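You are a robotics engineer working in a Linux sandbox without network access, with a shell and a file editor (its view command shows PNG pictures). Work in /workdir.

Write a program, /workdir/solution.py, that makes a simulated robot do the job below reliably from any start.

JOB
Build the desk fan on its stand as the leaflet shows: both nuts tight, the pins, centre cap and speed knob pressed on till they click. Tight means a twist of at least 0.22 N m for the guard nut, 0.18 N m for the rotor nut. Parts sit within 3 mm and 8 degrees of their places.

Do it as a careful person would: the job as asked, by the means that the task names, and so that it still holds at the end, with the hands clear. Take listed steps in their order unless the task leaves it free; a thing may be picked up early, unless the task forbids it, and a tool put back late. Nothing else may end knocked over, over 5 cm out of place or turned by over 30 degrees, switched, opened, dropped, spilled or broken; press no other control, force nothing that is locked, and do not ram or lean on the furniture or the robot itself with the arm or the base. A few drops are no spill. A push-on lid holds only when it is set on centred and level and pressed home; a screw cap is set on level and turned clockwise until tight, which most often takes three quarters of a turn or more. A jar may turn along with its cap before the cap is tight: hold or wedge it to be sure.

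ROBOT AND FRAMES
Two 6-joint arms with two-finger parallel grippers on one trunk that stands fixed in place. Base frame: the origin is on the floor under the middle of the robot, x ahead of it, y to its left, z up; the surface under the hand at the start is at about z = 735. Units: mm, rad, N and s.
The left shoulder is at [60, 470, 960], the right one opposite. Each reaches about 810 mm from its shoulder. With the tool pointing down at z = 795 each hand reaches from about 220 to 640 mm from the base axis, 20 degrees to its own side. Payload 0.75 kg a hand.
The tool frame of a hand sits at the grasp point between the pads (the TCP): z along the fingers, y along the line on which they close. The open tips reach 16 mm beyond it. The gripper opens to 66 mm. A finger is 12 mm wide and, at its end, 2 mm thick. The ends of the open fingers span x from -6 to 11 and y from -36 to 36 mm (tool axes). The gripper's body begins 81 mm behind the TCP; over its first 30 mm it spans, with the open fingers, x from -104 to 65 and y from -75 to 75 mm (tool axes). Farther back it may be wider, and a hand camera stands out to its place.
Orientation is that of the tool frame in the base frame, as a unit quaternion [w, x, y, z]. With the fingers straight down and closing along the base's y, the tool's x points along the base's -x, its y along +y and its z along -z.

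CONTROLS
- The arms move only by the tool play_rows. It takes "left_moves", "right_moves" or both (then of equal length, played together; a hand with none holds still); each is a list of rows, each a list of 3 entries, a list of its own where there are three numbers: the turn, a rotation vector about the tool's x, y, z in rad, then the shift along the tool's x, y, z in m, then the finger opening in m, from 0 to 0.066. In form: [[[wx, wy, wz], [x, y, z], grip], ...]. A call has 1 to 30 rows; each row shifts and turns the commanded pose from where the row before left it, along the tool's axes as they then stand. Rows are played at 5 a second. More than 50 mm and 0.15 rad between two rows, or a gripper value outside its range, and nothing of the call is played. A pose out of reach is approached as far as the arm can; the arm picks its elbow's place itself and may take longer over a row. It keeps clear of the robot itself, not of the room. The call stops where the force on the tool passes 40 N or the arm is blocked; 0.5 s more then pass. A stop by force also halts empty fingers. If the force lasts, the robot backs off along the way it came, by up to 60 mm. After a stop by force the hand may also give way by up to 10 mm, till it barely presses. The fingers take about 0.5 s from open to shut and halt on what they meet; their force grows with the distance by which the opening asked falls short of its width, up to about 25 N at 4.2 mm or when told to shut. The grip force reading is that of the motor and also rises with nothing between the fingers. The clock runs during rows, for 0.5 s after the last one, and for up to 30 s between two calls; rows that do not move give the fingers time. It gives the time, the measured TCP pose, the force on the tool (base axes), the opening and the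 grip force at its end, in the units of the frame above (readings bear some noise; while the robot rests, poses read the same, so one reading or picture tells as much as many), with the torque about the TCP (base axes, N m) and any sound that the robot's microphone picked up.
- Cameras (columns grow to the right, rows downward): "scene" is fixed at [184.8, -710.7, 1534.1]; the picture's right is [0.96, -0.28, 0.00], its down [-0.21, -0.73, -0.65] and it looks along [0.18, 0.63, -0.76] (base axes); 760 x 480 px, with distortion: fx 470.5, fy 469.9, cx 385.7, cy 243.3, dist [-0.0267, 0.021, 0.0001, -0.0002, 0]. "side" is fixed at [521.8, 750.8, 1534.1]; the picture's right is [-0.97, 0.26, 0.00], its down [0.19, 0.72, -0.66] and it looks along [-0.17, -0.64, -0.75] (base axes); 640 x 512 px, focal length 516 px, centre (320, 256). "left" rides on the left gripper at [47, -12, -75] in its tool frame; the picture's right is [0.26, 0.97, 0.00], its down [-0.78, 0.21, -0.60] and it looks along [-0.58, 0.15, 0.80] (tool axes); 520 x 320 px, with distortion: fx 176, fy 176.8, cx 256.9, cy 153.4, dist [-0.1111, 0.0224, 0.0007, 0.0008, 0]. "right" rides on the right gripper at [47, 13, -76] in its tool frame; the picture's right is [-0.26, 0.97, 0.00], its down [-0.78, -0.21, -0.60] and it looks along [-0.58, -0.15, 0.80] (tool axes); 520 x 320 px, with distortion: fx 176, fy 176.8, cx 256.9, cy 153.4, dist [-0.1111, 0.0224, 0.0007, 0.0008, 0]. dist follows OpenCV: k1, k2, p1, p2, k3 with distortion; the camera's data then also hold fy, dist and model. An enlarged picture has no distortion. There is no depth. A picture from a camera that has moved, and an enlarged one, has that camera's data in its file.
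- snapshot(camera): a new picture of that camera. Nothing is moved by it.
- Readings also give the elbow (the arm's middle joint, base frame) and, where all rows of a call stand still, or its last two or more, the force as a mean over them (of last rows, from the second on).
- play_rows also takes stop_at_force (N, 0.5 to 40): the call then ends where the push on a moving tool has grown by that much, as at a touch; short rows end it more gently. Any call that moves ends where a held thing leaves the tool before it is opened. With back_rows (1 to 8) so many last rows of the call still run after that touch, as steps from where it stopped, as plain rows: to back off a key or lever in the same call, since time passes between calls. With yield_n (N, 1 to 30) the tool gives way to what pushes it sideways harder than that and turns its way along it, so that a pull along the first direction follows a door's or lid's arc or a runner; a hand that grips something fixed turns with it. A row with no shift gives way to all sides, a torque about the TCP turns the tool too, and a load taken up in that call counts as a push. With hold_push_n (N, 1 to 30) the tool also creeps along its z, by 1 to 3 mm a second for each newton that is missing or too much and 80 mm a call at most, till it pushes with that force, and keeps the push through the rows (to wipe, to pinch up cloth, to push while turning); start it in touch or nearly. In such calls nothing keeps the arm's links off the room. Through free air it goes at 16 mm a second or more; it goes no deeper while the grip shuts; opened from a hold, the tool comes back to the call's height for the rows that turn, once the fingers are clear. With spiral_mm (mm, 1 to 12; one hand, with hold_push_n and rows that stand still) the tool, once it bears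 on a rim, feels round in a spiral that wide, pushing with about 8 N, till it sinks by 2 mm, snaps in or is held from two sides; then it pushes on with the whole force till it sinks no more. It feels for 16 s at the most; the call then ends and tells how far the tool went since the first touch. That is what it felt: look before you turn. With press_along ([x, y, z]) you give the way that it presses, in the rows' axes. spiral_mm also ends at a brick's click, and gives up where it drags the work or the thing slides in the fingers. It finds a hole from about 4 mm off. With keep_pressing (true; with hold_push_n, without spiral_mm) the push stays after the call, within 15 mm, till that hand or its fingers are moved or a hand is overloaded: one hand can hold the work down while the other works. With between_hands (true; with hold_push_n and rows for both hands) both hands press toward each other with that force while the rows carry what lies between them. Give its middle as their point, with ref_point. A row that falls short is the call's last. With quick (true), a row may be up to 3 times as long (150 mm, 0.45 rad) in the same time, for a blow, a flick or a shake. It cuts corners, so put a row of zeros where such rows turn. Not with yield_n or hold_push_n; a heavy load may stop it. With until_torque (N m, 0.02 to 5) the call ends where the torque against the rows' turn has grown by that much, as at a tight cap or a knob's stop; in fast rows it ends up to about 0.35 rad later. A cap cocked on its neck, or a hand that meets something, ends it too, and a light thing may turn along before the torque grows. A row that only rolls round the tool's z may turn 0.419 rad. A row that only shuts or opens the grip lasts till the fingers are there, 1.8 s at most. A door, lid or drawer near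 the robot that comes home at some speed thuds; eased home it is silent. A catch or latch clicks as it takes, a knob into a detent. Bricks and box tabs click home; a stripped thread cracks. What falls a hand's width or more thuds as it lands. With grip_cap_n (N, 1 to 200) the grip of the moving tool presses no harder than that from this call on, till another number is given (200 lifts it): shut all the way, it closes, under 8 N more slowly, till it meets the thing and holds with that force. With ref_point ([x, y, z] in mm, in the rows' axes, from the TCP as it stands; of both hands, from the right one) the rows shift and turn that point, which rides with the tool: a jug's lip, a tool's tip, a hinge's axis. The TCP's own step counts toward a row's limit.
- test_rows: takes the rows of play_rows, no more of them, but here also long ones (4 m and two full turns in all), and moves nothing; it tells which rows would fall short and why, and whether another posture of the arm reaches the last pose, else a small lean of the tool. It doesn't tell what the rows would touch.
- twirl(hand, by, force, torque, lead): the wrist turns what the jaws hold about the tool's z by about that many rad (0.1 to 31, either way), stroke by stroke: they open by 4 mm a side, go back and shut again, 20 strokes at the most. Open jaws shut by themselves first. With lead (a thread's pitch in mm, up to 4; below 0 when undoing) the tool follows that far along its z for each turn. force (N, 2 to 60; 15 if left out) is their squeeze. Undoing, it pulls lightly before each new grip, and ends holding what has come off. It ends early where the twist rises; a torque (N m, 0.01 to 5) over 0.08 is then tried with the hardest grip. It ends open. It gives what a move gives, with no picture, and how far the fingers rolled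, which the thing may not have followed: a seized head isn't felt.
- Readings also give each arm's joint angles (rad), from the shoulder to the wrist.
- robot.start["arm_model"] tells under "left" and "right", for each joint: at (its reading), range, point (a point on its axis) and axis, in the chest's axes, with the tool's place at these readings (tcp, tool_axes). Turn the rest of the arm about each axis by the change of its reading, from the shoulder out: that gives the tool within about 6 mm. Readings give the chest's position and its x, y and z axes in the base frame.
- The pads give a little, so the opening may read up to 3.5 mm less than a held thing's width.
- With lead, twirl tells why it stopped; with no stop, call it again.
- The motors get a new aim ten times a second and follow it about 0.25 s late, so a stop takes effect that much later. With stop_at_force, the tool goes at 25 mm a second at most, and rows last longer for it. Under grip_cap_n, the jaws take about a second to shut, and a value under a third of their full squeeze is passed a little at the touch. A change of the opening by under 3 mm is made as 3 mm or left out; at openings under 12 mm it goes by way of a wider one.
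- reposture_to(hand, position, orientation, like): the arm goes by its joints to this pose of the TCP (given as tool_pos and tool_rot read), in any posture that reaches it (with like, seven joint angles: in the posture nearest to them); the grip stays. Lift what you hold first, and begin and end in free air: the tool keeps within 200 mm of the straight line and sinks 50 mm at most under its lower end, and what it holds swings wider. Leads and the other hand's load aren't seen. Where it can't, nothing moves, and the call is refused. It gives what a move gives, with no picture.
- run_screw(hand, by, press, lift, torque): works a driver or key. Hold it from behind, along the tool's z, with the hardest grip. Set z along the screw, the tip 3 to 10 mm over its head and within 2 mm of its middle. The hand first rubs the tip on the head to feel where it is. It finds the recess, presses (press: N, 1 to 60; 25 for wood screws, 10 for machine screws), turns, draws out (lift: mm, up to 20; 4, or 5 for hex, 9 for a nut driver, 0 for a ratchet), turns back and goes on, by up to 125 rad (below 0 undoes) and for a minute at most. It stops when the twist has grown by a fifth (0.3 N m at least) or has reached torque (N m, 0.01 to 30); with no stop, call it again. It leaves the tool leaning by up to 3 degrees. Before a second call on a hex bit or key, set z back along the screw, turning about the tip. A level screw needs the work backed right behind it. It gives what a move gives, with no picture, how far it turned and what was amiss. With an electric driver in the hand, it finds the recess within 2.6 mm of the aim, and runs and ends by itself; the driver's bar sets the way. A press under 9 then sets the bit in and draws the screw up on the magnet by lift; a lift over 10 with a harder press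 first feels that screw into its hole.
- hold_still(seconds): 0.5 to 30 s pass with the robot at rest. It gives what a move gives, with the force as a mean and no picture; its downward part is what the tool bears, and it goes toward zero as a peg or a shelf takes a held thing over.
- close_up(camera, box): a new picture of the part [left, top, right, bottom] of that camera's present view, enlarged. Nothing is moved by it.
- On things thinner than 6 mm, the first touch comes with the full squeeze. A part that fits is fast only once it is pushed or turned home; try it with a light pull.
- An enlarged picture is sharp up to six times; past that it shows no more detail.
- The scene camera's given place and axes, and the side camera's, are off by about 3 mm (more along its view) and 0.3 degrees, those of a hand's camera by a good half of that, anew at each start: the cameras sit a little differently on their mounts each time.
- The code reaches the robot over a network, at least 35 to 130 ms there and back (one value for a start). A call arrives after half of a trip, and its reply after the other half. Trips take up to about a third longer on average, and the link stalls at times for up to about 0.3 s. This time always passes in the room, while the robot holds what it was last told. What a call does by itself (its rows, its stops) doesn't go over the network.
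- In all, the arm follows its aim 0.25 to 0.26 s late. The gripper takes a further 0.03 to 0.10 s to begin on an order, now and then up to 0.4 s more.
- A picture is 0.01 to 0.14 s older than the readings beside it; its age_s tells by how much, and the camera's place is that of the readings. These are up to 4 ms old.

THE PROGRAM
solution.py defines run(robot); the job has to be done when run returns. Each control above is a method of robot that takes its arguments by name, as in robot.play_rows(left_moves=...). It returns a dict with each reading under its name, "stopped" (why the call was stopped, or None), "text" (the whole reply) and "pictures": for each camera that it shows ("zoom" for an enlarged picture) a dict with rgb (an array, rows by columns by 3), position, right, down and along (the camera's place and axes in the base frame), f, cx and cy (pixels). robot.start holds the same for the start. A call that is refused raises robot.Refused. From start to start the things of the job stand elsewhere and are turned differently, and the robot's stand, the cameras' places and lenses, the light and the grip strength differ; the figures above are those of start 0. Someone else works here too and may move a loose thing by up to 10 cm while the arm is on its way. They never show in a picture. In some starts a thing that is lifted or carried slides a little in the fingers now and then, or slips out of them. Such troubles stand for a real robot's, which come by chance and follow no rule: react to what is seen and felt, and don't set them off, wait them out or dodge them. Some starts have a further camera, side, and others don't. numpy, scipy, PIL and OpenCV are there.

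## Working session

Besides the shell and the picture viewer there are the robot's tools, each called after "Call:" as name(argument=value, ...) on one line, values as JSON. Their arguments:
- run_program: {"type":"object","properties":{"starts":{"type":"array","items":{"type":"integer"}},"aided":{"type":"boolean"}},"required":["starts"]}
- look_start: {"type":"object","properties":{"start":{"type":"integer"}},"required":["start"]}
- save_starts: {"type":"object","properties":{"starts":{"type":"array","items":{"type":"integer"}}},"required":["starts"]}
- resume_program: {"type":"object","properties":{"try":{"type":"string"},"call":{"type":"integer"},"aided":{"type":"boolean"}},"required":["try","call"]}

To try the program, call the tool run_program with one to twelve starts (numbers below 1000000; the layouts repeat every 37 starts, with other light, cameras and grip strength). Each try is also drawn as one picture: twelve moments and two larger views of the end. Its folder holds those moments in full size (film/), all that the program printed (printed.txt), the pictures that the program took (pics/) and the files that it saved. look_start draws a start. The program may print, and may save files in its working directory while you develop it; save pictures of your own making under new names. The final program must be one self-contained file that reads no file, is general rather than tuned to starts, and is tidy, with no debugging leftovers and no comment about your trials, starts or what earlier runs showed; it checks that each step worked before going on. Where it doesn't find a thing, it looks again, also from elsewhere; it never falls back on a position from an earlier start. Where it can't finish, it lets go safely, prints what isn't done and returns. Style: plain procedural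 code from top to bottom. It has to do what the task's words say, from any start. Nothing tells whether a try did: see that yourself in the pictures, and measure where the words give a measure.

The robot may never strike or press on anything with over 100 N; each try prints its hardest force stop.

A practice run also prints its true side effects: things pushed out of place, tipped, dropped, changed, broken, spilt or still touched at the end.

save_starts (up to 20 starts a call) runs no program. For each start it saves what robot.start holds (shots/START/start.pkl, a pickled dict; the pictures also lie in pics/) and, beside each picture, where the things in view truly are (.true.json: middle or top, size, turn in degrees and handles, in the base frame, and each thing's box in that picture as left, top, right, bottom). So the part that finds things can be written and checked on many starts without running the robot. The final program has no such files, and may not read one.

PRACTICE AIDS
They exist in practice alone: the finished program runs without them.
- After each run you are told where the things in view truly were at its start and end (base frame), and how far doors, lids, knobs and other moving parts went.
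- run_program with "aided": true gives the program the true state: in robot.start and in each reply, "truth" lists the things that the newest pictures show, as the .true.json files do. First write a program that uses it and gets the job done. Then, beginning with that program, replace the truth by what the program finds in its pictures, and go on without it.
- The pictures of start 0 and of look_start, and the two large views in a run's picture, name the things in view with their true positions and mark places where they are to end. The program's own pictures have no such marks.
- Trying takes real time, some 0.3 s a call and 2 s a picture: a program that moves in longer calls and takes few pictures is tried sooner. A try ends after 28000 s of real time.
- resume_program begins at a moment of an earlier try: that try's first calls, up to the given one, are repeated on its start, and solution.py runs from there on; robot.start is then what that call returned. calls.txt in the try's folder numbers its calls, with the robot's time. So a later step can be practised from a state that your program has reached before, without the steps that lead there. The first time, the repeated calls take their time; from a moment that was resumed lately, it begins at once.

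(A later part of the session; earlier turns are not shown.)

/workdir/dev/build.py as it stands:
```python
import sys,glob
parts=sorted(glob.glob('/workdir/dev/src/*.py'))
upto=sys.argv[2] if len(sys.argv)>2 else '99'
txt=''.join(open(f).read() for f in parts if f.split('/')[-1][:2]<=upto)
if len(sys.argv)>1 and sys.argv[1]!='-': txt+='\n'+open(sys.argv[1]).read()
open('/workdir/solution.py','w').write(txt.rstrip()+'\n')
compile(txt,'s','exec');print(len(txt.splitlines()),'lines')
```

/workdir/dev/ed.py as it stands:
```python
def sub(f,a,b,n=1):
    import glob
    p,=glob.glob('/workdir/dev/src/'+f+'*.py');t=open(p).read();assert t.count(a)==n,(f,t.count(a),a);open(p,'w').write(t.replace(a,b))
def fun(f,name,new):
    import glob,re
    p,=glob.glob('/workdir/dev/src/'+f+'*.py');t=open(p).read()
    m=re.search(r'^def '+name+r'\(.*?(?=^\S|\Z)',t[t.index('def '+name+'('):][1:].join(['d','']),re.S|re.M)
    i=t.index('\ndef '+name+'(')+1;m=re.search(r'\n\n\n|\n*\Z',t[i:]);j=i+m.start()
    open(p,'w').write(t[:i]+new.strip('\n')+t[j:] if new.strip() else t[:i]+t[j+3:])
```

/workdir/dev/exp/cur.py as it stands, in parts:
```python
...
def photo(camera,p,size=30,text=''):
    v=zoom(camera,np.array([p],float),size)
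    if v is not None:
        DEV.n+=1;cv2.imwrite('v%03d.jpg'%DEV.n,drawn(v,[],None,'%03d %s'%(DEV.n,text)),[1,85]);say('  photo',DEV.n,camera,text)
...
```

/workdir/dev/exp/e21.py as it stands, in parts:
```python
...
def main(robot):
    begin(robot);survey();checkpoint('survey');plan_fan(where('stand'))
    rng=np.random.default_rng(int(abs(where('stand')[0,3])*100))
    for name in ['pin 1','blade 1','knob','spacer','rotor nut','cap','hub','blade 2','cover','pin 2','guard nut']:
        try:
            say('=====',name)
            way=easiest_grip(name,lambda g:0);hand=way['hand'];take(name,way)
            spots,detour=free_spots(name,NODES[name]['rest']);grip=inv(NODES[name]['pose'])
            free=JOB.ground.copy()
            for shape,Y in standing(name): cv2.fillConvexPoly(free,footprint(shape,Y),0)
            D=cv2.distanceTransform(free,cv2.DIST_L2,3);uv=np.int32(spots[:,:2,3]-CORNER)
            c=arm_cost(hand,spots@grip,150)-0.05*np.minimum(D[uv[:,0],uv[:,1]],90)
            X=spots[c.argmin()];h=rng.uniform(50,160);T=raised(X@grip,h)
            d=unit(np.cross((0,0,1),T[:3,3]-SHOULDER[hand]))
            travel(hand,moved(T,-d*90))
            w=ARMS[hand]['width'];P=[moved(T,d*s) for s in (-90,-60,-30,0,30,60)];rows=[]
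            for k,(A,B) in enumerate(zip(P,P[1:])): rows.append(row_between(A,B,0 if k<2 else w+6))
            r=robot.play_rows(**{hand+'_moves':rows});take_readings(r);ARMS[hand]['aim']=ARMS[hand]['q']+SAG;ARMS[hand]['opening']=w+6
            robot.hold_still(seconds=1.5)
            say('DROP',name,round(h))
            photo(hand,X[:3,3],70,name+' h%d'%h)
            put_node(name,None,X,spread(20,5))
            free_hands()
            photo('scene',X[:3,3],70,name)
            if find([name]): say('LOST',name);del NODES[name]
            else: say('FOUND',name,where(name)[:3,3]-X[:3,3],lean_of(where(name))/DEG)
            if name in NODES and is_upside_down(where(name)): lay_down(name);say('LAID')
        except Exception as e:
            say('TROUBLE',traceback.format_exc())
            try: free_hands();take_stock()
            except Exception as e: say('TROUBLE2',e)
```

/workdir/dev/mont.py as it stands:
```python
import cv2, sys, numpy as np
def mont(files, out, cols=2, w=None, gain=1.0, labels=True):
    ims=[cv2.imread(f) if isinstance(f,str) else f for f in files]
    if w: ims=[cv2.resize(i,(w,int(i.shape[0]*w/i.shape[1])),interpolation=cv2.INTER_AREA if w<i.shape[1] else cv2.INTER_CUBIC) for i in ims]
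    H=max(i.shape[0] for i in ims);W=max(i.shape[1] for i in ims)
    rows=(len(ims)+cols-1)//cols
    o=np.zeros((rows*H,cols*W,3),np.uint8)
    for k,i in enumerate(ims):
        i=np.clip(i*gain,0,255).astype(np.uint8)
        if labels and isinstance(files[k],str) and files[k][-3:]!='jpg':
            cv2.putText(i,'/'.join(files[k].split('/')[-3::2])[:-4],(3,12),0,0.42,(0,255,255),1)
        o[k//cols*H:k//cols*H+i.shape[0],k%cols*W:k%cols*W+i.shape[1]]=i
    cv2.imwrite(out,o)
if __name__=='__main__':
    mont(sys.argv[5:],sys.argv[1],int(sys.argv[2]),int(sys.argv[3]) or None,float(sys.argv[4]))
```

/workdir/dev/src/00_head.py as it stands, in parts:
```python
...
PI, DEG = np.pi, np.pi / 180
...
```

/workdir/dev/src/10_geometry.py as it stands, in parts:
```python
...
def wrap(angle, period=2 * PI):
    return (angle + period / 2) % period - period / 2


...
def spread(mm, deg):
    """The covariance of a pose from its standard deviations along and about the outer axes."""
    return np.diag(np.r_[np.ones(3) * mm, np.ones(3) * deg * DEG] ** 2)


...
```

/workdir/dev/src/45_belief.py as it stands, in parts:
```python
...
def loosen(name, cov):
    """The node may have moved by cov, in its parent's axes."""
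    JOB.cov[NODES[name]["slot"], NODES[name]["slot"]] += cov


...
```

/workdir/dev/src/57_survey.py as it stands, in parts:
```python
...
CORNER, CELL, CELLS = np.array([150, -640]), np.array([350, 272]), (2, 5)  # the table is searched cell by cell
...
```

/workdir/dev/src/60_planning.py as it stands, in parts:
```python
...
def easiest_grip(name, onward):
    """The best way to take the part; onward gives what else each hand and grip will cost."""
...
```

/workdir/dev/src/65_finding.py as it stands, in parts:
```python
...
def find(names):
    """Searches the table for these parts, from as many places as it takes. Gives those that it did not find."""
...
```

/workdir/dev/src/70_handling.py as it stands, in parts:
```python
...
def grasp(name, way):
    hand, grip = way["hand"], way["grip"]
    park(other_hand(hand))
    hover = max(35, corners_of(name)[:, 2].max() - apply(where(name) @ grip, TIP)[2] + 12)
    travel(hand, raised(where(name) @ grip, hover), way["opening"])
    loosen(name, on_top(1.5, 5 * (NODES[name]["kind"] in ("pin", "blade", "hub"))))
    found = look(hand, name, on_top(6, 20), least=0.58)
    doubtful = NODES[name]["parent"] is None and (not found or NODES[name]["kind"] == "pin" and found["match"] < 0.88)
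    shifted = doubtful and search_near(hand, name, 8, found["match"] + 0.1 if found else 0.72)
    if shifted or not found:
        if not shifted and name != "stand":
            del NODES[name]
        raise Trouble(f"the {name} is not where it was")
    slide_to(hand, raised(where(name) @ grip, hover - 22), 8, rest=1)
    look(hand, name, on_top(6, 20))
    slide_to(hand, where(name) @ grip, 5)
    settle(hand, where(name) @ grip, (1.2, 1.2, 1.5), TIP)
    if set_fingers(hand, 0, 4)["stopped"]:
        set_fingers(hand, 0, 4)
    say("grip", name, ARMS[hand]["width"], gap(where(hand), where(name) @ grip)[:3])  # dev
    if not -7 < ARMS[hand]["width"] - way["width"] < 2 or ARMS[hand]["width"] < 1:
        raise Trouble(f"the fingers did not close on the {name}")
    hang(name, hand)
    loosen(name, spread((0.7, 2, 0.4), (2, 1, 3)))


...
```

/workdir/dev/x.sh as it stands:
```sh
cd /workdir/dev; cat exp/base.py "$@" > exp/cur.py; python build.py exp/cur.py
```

```bash
cd /workdir; for s in 0 3 5 8; do echo "## $s"; grep -a "DROP\|FOUND\|LOST\|LAID\|Trouble:\|Error\|TROUBLE2" runs/041_start$s/log.txt | sed 's/^ *[0-9.]* c[0-9]* //' | paste -sd' ' | sed 's/ DROP/\nDROP/g' | cut -c1-200; done; fs=""; for s in 0 3 5 8; do for n in $(grep -a "photo" runs/041_start$s/log.txt | grep -v scene | awk '{print $4}'); do fs="$fs runs/041_start$s/v$(printf %03d $n).jpg"; done; done; python dev/mont.py view/a.png 8 240 1.0 $fs
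```

```text
## 0
DROP pin 1 75 FOUND pin 1 [-75.55  17.48   5.15] 179.9999951703269 LAID IndexError: index 703 is out of bounds for axis 0 with size 700
DROP knob 141 FOUND knob [ -2.81 -14.81  -0.  ] 3.306651113363206e-06
DROP spacer 118 FOUND spacer [  5.65 -19.69   0.  ] 3.7215130446689415e-06
DROP rotor nut 140 FOUND rotor nut [42.49 -0.72 -0.  ] 1.2074182697257333e-06
DROP cap 120 FOUND cap [-17.11 -18.13   0.  ] 0.0
DROP hub 157 FOUND hub [ -8.44 -17.     0.  ] 4.517745487845102e-06 IndexError: index 703 is out of bounds for axis 0 with size 700
DROP cover 146 FOUND cover [-6.6 -4.4  0. ] 3.4150945850063763e-06
DROP pin 2 145 FOUND pin 2 [48.39 18.93 -0.  ] 90.0034360882105 <run_path>.Trouble: the guard nut is not where it was
## 3
DROP pin 1 95 FOUND pin 1 [ 23.5  -19.32   0.  ] 90.00859549916251 IndexError: index 703 is out of bounds for axis 0 with size 700
DROP knob 145 FOUND knob [ -6.14 -25.84   0.  ] 0.0
DROP spacer 85 FOUND spacer [ 25.93 -18.33   0.  ] 9.545479552082122e-06
DROP rotor nut 80 FOUND rotor nut [-1.56 37.07  0.  ] 4.182619578303747e-06
DROP cap 54 FOUND cap [-23.01 -39.95  -0.  ] 2.699869328381916e-06
DROP hub 90 FOUND hub [  0.92 -34.43  -0.  ] 9.155702348202485e-06 IndexError: index 703 is out of bounds for axis 0 with size 700
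DROP cover 134 FOUND cover [ -2.12 -43.83  -0.  ] 4.436338000413295e-06 <run_path>.Trouble: the pin 2 is not in the hand as it should be
DROP guard nut 91 FOUND guard nut [-15.45 -14.61   0.  ] 6.2155659652833185e-06
## 5
DROP pin 1 114 FOUND pin 1 [-56.75 -57.46  -0.  ] 89.99852676307023 IndexError: index 702 is out of bounds for axis 0 with size 700
DROP knob 129 FOUND knob [15.42 14.73  0.  ] 1.7075472925031877e-06
DROP spacer 134 FOUND spacer [ -0.84 -20.23  -0.  ] 9.734517300533532e-06
DROP rotor nut 157 LOST rotor nut
DROP cap 63 FOUND cap [-16.97 -26.09  -0.  ] 6.9884384818971375e-06
DROP hub 61 FOUND hub [ -5.5  -35.23   0.  ] 6.331754823653221e-06 IndexError: index 701 is out of bounds for axis 0 with size 700
DROP cover 107 FOUND cover [ -4.3  -35.44  -0.  ] 7.393896667355496e-06
DROP pin 2 133 FOUND pin 2 [-15.4  -38.22   5.15] 179.9999966933489     if name in NODES and is_upside_down(where(name)): lay_down(name);say('LAID') <run_path>.Trouble: the pin 2 is not where it was
DROP guard nut 93 FOUND guard nut [-20.39 -55.07   0.  ] 1.1197136397927998e-05
## 8
DROP pin 1 109 FOUND pin 1 [ -5.78 -14.08   5.15] 180.0 LAID IndexError: index 703 is out of bounds for axis 0 with size 700
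DROP knob 157 FOUND knob [-17.46 -16.8   -0.  ] 0.0
DROP spacer 52 FOUND spacer [ -3.5  -44.39   0.  ] 9.545479552082122e-06 <run_path>.Trouble: the rotor nut is not where it was
DROP cap 109 FOUND cap [ -6.29 -33.6    0.  ] 6.331754823653221e-06
DROP hub 154 FOUND hub [  1.84 -18.9   -0.  ] 1.3898428017007624e-05 IndexError: index 704 is out of bounds for axis 0 with size 700
DROP cover 152 FOUND cover [  4.02 -27.99   0.  ] 5.598568198963992e-06
DROP pin 2 138 FOUND pin 2 [194.62  35.26   5.15] 180.0 LAID
DROP guard nut 126 FOUND guard nut [-18.25 -23.06  -0.  ] 2.9575586669421963e-06
```

View /workdir/view/a.png

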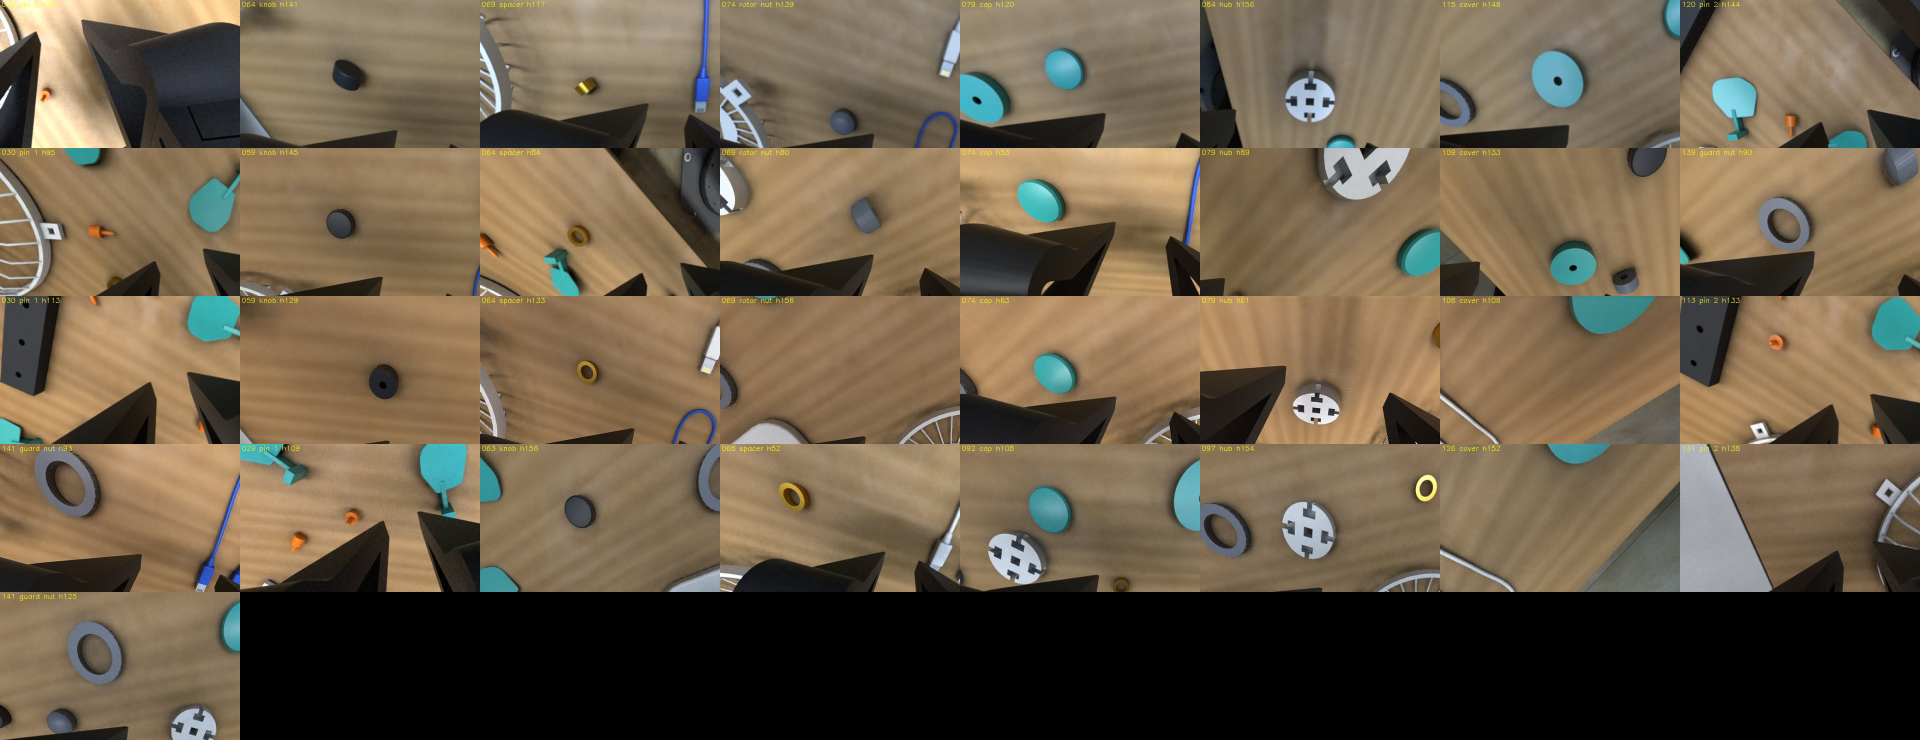

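```bash
cd /workdir; grep -a -A8 "FOUND pin 2" runs/041_start5/log.txt | cut -c1-170; grep -a -A8 "===== pin 2" runs/041_start3/log.txt | cut -c1-170;  grep -a -A9 "FOUND pin 1" runs/041_start0/log.txt | cut -c1-170; grep -a -A9 "FOUND pin 2" runs/041_start8/log.txt | cut -c1-170; grep -a "seed pin" runs/041_start*/log.txt | awk '{print $(NF-1)}' | sort | uniq -c | paste -sd' '
```

```text
 501.4 c570 FOUND pin 2 [-15.4  -38.22   5.15] 179.9999966933489
 509.3 c572   see 115 right pin 2 m0.28 n66 s29 BAD [-39.2 -12.6   1.6] [-0.   0.1  4.5]
 509.3 c573 SEARCH pin 2 right 0.8387703681186602 50.0 [-43.88 -18.46  -4.5   -1.71  -0.73  -1.68]
 509.3 c573 TROUBLE Traceback (most recent call last):
  File "solution.py", line 2400, in main
    if name in NODES and is_upside_down(where(name)): lay_down(name);say('LAID')
                                                      ~~~~~~~~^^^^^^
  File "solution.py", line 1688, in lay_down
    take(name, way)
 322.1 c371 ===== pin 2
 327.5 c373   see 111 right pin 2 m0.94 n79 s0  [-0.1  0.5 -0. ] [ 0.3 -0.2  0.3]
 329.1 c375   see 112 right pin 2 m0.93 n79 s1  [-0.1 -0.2 -0.7] [-0.4  0.3 -0.5]
 332.0 c377 grip pin 2 11.3 [0.42 0.6  0.16]
 333.6 c379   see 113 right pin 2 m0.33 n65 s11 BAD [9.7 1.1 3.6] [ 0.4 -0.3  3. ]
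 333.6 c379 TROUBLE Traceback (most recent call last):
  File "solution.py", line 2380, in main
    way=easiest_grip(name,lambda g:0);hand=way['hand'];take(name,way)
                                                       ~~~~^^^^^^^^^^
  75.0 c95 FOUND pin 1 [-75.55  17.48   5.15] 179.9999951703269
  82.5 c97   see 032 right pin 1 m0.92 n76 s0  [-0.6 -0.4 -0.1] [-0.   0.5  3.4]
  83.8 c99   see 033 right pin 1 m0.91 n79 s3  [ 0.7  2.1 -0.9] [ 0.4  0.4 -1.5]
  86.6 c101 grip pin 1 11.5 [ 0.78 -1.03  1.53]
  88.2 c103   see 034 right pin 1 m0.91 n71 s1  [-0.5  0.9 -0.5] [ 0.8  0.4 -2.3]
  93.2 c105   see 035 right pin 1 m0.97 n75 s0  [ 0.   0.  -0.1] [ 1.  -0.   0.2]
  97.9 c109   see 036 right pin 1 m0.95 n83 s6  [-1.3 -3.9 -0.2] [ 3.6 -3.4 -0.8]
  97.9 c109 LAID
  97.9 c109 ===== blade 1
 102.6 c111   see 037 right blade 1 m0.83 n255 s0  [-0.3 -0.3  0.3] [-0.   0.3  0.3]
 377.2 c402 FOUND pin 2 [194.62  35.26   5.15] 180.0
 386.4 c404   see 133 right pin 2 m0.85 n79 s1  [ 0.1 -1.8 -0.5] [ 0.1 -0.4 -0.1]
 386.4 c405 SEARCH pin 2 right 0.9456536365293984 73.0 [ 0.35  0.02 -0.23  0.   -0.    0.04]
 388.6 c407   see 134 right pin 2 m0.93 n80 s3  [0.5 0.8 0.1] [-0.  -0.3 -0.2]
 393.7 c411 grip pin 2 11.4 [ 0.01 -0.09  0.63]
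 395.3 c413   see 135 right pin 2 m0.95 n72 s1  [-0.5 -0.3  0.6] [ 0.4 -0.8 -3.3]
 400.3 c415   see 136 right pin 2 m0.89 n75 s0  [ 0.  -0.   0.3] [ 0.2 -1.2  0.1]
 405.1 c419   see 137 right pin 2 m0.93 n78 s1  [1.5 0.1 1.3] [ 0.7 -0.2 -0.7]
 405.1 c419 LAID
 405.1 c419 ===== guard nut
      1 0.69       1 0.73       1 0.74       1 0.78       1 0.79       1 0.8       1 0.81       1 0.83       3 0.85       1 0.86       2 0.87       1 0.88       2 0.89       1 0.9       1 0.91       1 0.93       3 0.95       1 1.0
```

```bash
cd /workdir; python dev/mont.py view/a.png 3 500 1.0 runs/041_start3/v11[23].jpg runs/041_start5/v115.jpg runs/041_start0/v03[356].jpg; grep -a -A22 "===== pin 2" runs/041_start3/log.txt | tail -9 | cut -c1-150
```

```text
<run_path>.Trouble: the pin 2 is not in the hand as it should be

 339.8 c385   see 114 right pin 2 m0.43 n75 s14 BAD [  5.2  -0.7 -10.5] [-3.6  4.9  0.2]
 344.6 c389   see 115 right pin 2 m0.92 n78 s27  [ 2.2 -3.9 -0.4] [-1.6  0.4 22.4]
 350.0 c393   see 116 scene stand m0.89 n757 s2  [-0.3  0.5  0.7] [-0.2 -0.   0. ]
 350.0 c394   see 117 side stand m0.89 n768 s2  [ 0.3  1.7 -1.5] [ 0.1 -0.   0. ]
 350.0 c395   see 118 scene rear guard m0.94 n728 s1  [-0.1  0.2  0.2] [-0.1  0.1  0. ]
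 350.0 c396   see 119 scene front guard m0.90 n645 s1  [-0.4  1.1  0.6] [-0.   0.1  0. ]
 350.0 c397   see 120 scene cover m0.97 n238 s0  [-0.1  0.3  0.6] [-0.2  0.   0.8]
```

View /workdir/view/a.png

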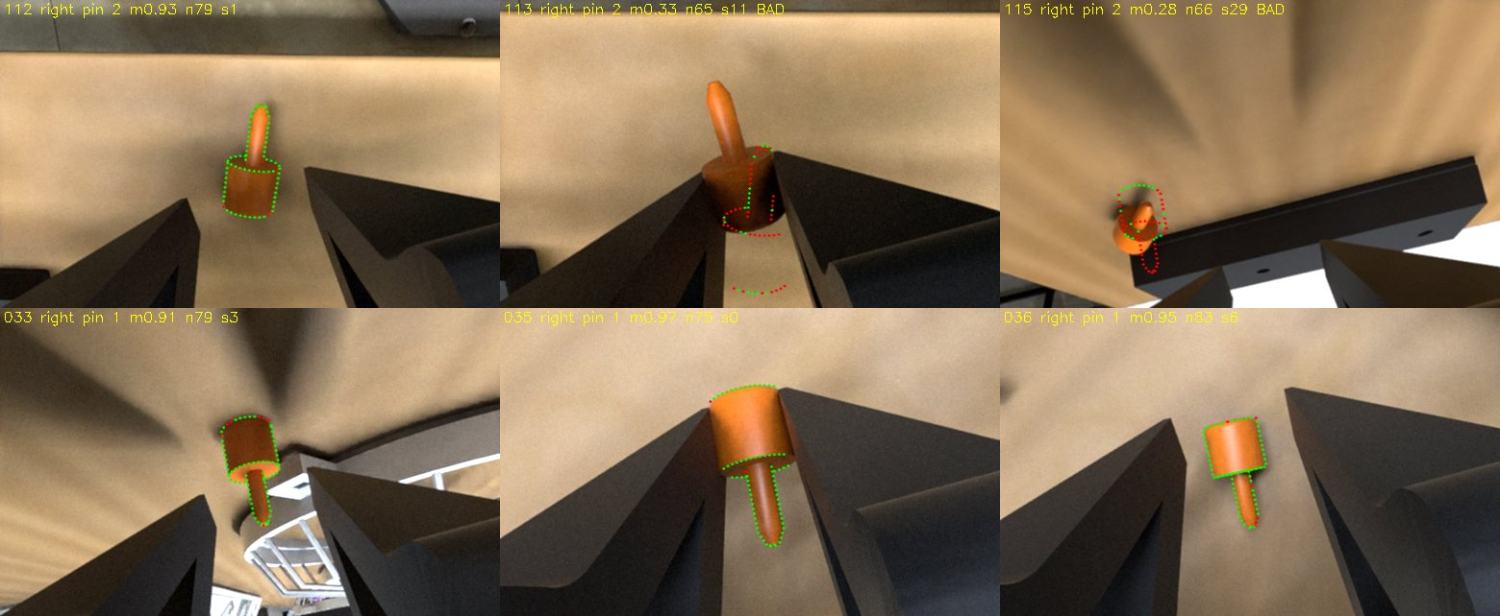

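```bash
cd /workdir; python - <<'E'
import sys;sys.path.insert(0,'dev')
from ed import *
sub('70','''    loosen(name, spread((0.7, 2, 0.4), (2, 1, 3)))
''','''    askew = abs(wrap(np.arcsin(np.clip(grip[2, 1], -1, 1)), PI / 2)) / DEG  # the fingers may turn it square by so much
    loosen(name, spread((0.7 + askew / 8, 2, 0.4), (2 + askew / 2, 1, 3 + askew)))
''')
t=open('dev/exp/e21.py').read()
t=t.replace("['pin 1','blade 1','knob','spacer','rotor nut','cap','hub','blade 2','cover','pin 2','guard nut']","['blade 1','blade 2','blade 3','blade 4','knob','rotor nut','spacer']")
t=t.replace("uv=np.int32(spots[:,:2,3]-CORNER)","uv=np.clip(np.int32(spots[:,:2,3]-CORNER),0,CELL*CELLS-1)")
t=t.replace("way=easiest_grip(name,lambda g:0)","way=easiest_grip(name,lambda g:rng.uniform(0,1.2,len(g)))")
t=t.replace("photo(hand,X[:3,3],70,name+' h%d'%h)","photo(hand,X[:3,3],90,name+' h%d'%h)")
t=t.replace("photo('scene',X[:3,3],70,name)","photo('scene',X[:3,3],70,name+' scene')")
t=t.replace("            if find([name])","            if True: continue\n            if find([name])")
open('dev/exp/e22.py','w').write(t)
E
dev/x.sh exp/e22.py
```

```text
2406 lines
```

Call:
run_program(starts=[1,4,10,12], aided=true)

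```text
start 1: the program ran to its end; ended at 242 s after 208 calls; force stops 0; side effects: none; picture: runs/042_start1/film.png
truly, at the start (base frame, mm): fan stand middle [563.0, 5.0, 818.0], turned -94.0 degrees; rear guard middle [598.0, 238.0, 757.0], turned -178.0 degrees; brass spacer middle [421.0, 55.0, 740.0], turned 115.0 degrees; rotor hub middle [344.0, 97.0, 744.0], turned -32.0 degrees; fan blade middle [402.0, -41.0, 748.0], turned -60.0 degrees; fan blade middle [322.0, 224.0, 748.0], turned 57.0 degrees; fan blade middle [301.0, -136.0, 748.0], turned -115.0 degrees; fan blade middle [422.0, -186.0, 748.0], turned -120.0 degrees; hub cover middle [339.0, 381.0, 742.0], turned -36.0 degrees; front guard middle [570.0, -220.0, 768.0], turned 90.0 degrees; guard nut middle [411.0, 188.0, 741.0], turned 56.0 degrees; rotor nut middle [315.0, 519.0, 745.0], turned -102.0 degrees; guard pin middle [511.0, -407.0, 742.0], turned 23.0 degrees; guard pin middle [325.0, -52.0, 742.0], turned -45.0 degrees; guard pin middle [574.0, -95.0, 742.0], turned -106.0 degrees; guard pin middle [356.0, -207.0, 742.0], turned -86.0 degrees
truly, at the end (base frame, mm): fan stand middle [563.0, 5.0, 818.0], turned -94.0 degrees; rear guard middle [598.0, 238.0, 757.0], turned -178.0 degrees; brass spacer middle [366.0, 257.0, 740.0], turned 114.0 degrees; rotor hub middle [344.0, 97.0, 744.0], turned -32.0 degrees; fan blade middle [385.0, 185.0, 745.0], turned 96.0 degrees; fan blade middle [455.0, 372.0, 748.0], turned 118.0 degrees; fan blade middle [368.0, -162.0, 749.0], turned -154.0 degrees; fan blade middle [438.0, -216.0, 748.0], turned -59.0 degrees; hub cover middle [339.0, 381.0, 742.0], turned -36.0 degrees; front guard middle [570.0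, -220.0, 768.0], turned 90.0 degrees; guard nut middle [411.0, 188.0, 741.0], turned 56.0 degrees; rotor nut middle [648.0, 431.0, 745.0], turned -6.0 degrees; guard pin middle [511.0, -407.0, 742.0], turned 23.0 degrees; guard pin middle [325.0, -52.0, 742.0], turned -45.0 degrees; guard pin middle [574.0, -95.0, 742.0], turned -106.0 degrees; guard pin middle [356.0, -207.0, 742.0], turned -86.0 degrees

start 4: the program ran to its end; ended at 254 s after 213 calls; force stops 0; side effects: none; picture: runs/042_start4/film.png
truly, at the start (base frame, mm): fan stand middle [500.0, 28.0, 818.0], turned 95.0 degrees; rear guard middle [672.0, 306.0, 757.0], turned -103.0 degrees; brass spacer middle [314.0, -29.0, 740.0], turned -163.0 degrees; rotor hub middle [300.0, 203.0, 744.0], turned -81.0 degrees; fan blade middle [291.0, -184.0, 748.0], turned 80.0 degrees; fan blade middle [386.0, -192.0, 748.0], turned -117.0 degrees; fan blade middle [301.0, -273.0, 748.0], turned 104.0 degrees; fan blade middle [327.0, 49.0, 748.0], turned -128.0 degrees; hub cover middle [394.0, 168.0, 742.0], turned -167.0 degrees; front guard middle [542.0, -205.0, 768.0], turned -179.0 degrees; guard nut middle [320.0, 130.0, 741.0], turned -90.0 degrees; rotor nut middle [275.0, 423.0, 745.0], turned 71.0 degrees; guard pin middle [469.0, -335.0, 742.0], turned -42.0 degrees; guard pin middle [327.0, -343.0, 742.0], turned -26.0 degrees; guard pin middle [402.0, -260.0, 742.0], turned 114.0 degrees; guard pin middle [346.0, -98.0, 742.0], turned 10.0 degrees
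truly, at the end (base frame, mm): fan stand middle [500.0, 28.0, 818.0], turned 95.0 degrees; rear guard middle [672.0, 306.0, 757.0], turned -103.0 degrees; brass spacer middle [368.0, -268.0, 740.0], turned -165.0 degrees; rotor hub middle [300.0, 203.0, 744.0], turned -81.0 degrees; fan blade middle [644.0, -417.0, 748.0], turned -78.0 degrees; fan blade middle [549.0, -336.0, 741.0], turned 164.0 degrees; fan blade middle [309.0, -174.0, 749.0], turned 71.0 degrees; fan blade middle [411.0, 248.0, 748.0], turned -18.0 degrees; hub cover middle [394.0, 168.0, 742.0], turned -167.0 degrees; front guard middle [542.0, -205.0, 768.0], turned -179.0 degrees; guard nut middle [320.0, 130.0, 741.0], turned -90.0 degrees; rotor nut middle [463.0, 253.0, 745.0], turned 100.0 degrees; guard pin middle [469.0, -335.0, 742.0], turned -42.0 degrees; guard pin middle [327.0, -343.0, 742.0], turned -26.0 degrees; guard pin middle [402.0, -260.0, 742.0], turned 114.0 degrees; guard pin middle [346.0, -98.0, 742.0], turned 10.0 degrees

start 10: the program ran to its end; ended at 224 s after 217 calls; force stops 0; side effects: none; picture: runs/042_start10/film.png
truly, at the start (base frame, mm): fan stand middle [495.0, -69.0, 818.0], turned 2.0 degrees; rear guard middle [541.0, 201.0, 757.0], turned -74.0 degrees; brass spacer middle [326.0, 283.0, 740.0], turned 39.0 degrees; rotor hub middle [345.0, -93.0, 744.0], turned -108.0 degrees; fan blade middle [325.0, -180.0, 748.0], turned -91.0 degrees; fan blade middle [383.0, -201.0, 748.0], turned -90.0 degrees; fan blade middle [288.0, -323.0, 748.0], turned -96.0 degrees; fan blade middle [396.0, -319.0, 748.0], turned -86.0 degrees; hub cover middle [318.0, 104.0, 742.0], turned -84.0 degrees; front guard middle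 [596.0, -398.0, 768.0], turned 100.0 degrees; guard nut middle [327.0, 7.0, 741.0], turned -45.0 degrees; rotor nut middle [390.0, 200.0, 745.0], turned 72.0 degrees; guard pin middle [323.0, -381.0, 742.0], turned 0.0 degrees; guard pin middle [466.0, -314.0, 742.0], turned -78.0 degrees; guard pin middle [415.0, -386.0, 742.0], turned -109.0 degrees; guard pin middle [256.0, -150.0, 742.0], turned -161.0 degrees
truly, at the end (base frame, mm): fan stand middle [495.0, -69.0, 818.0], turned 2.0 degrees; rear guard middle [541.0, 201.0, 757.0], turned -74.0 degrees; brass spacer middle [331.0, 250.0, 740.0], turned 39.0 degrees; rotor hub middle [345.0, -93.0, 744.0], turned -108.0 degrees; fan blade middle [481.0, -274.0, 749.0], turned 176.0 degrees; fan blade middle [410.0, -218.0, 741.0], turned -66.0 degrees; fan blade middle [291.0, -241.0, 748.0], turned -93.0 degrees; fan blade middle [403.0, -382.0, 748.0], turned -94.0 degrees; hub cover middle [318.0, 104.0, 742.0], turned -84.0 degrees; front guard middle [596.0, -398.0, 768.0], turned 100.0 degrees; guard nut middle [327.0, 7.0, 741.0], turned -45.0 degrees; rotor nut middle [376.0, 169.0, 745.0], turned -7.0 degrees; guard pin middle [323.0, -381.0, 742.0], turned 0.0 degrees; guard pin middle [466.0, -314.0, 742.0], turned -78.0 degrees; guard pin middle [428.0, -390.0, 742.0], turned -19.0 degrees; guard pin middle [256.0, -150.0, 742.0], turned -161.0 degrees

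start 12: the program ran to its end; ended at 224 s after 231 calls; force stops 0; side effects: none; picture: runs/042_start12/film.png
truly, at the start (base frame, mm): fan stand middle [526.0, -4.0, 818.0], turned 73.0 degrees; rear guard middle [510.0, 221.0, 757.0], turned -80.0 degrees; brass spacer middle [336.0, 166.0, 740.0], turned -140.0 degrees; rotor hub middle [319.0, 459.0, 744.0], turned -73.0 degrees; fan blade middle [565.0, -391.0, 748.0], turned -7.0 degrees; fan blade middle [290.0, -304.0, 748.0], turned 7.0 degrees; fan blade middle [287.0, 6.0, 748.0], turned 154.0 degrees; fan blade middle [301.0, -77.0, 748.0], turned -166.0 degrees; hub cover middle [253.0, 317.0, 742.0], turned -73.0 degrees; front guard middle [523.0, -216.0, 768.0], turned -87.0 degrees; guard nut middle [327.0, 109.0, 741.0], turned -86.0 degrees; rotor nut middle [235.0, 136.0, 745.0], turned -85.0 degrees; guard pin middle [377.0, -297.0, 742.0], turned -139.0 degrees; guard pin middle [429.0, -414.0, 742.0], turned -45.0 degrees; guard pin middle [367.0, -133.0, 742.0], turned 153.0 degrees; guard pin middle [223.0, -370.0, 742.0], turned 37.0 degrees
truly, at the end (base frame, mm): fan stand middle [526.0, -4.0, 818.0], turned 73.0 degrees; rear guard middle [510.0, 221.0, 757.0], turned -80.0 degrees; brass spacer middle [301.0, 208.0, 740.0], turned -111.0 degrees; rotor hub middle [319.0, 459.0, 744.0], turned -73.0 degrees; fan blade middle [526.0, -385.0, 748.0], turned -140.0 degrees; fan blade middle [327.0, -144.0, 748.0], turned -87.0 degrees; fan blade middle [367.0, -26.0, 748.0], turned 157.0 degrees; fan blade middle [352.0, -218.0, 748.0], turned 134.0 degrees; hub cover middle [253.0, 317.0, 742.0], turned -73.0 degrees; front guard middle [523.0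, -216.0, 768.0], turned -87.0 degrees; guard nut middle [327.0, 109.0, 741.0], turned -86.0 degrees; rotor nut middle [484.0, 439.0, 749.0], turned 47.0 degrees; guard pin middle [377.0, -297.0, 742.0], turned -139.0 degrees; guard pin middle [429.0, -414.0, 742.0], turned -45.0 degrees; guard pin middle [372.0, -123.0, 742.0], turned 62.0 degrees; guard pin middle [223.0, -370.0, 742.0], turned 37.0 degrees
```

```bash
cd /workdir; fs=""; for s in 1 4 10 12; do for n in $(grep -a "photo" runs/042_start$s/log.txt | grep scene | awk '{print $4}'); do fs="$fs runs/042_start$s/v$(printf %03d $n).jpg"; done; done; python dev/mont.py view/a.png 7 280 1.0 $fs; grep -a "DROP\|Trouble:" runs/042_start*/log.txt | sed 's/.*c[0-9]* //' | paste -sd' '
```

```text
DROP blade 1 155 DROP blade 2 87 DROP blade 3 79 DROP blade 4 124 DROP knob 159 DROP rotor nut 133 DROP spacer 89 DROP blade 1 139 runs/042_start10/log.txt:<run_path>.Trouble: the blade 2 is not where it was DROP blade 3 127 DROP blade 4 114 DROP knob 56 DROP rotor nut 124 DROP spacer 73 runs/042_start12/log.txt:<run_path>.Trouble: the blade 1 is not where it was DROP blade 2 95 DROP blade 3 56 DROP blade 4 105 DROP knob 114 DROP rotor nut 142 DROP spacer 77 DROP blade 1 71 DROP blade 2 110 DROP blade 3 156 DROP blade 4 88 DROP knob 135 DROP rotor nut 85 DROP spacer 146
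```

View /workdir/view/a.png

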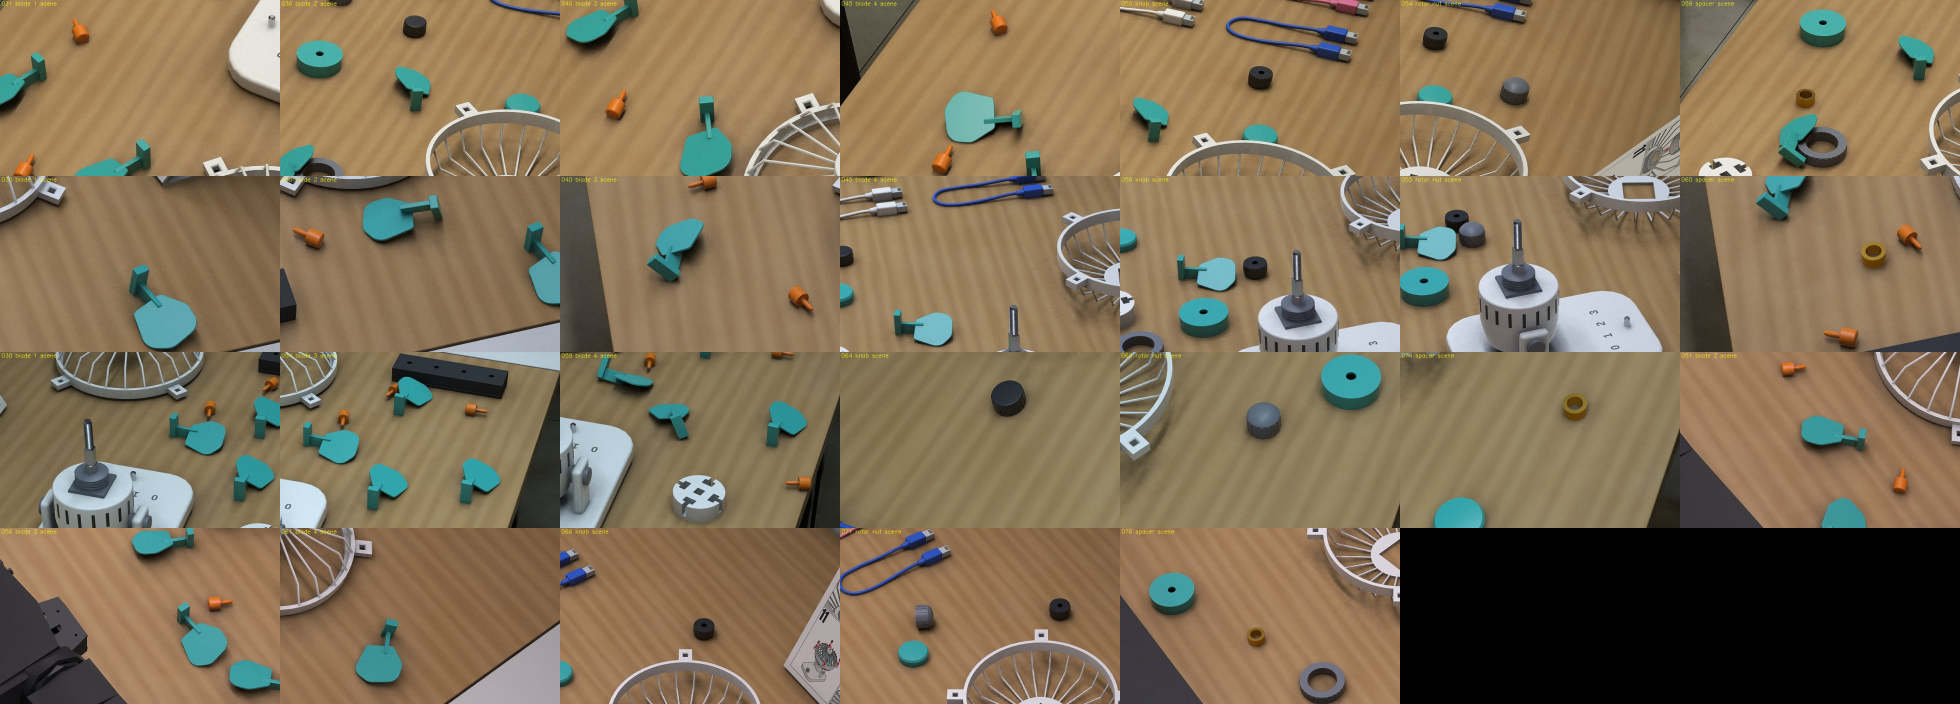

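```bash
cd /workdir; python dev/final.py /tmp/f.py; dev/x.sh exp/none.py; cp -r dev/src dev/src_043
```

```text
unused ['run']
2275 lines
2373 lines
```

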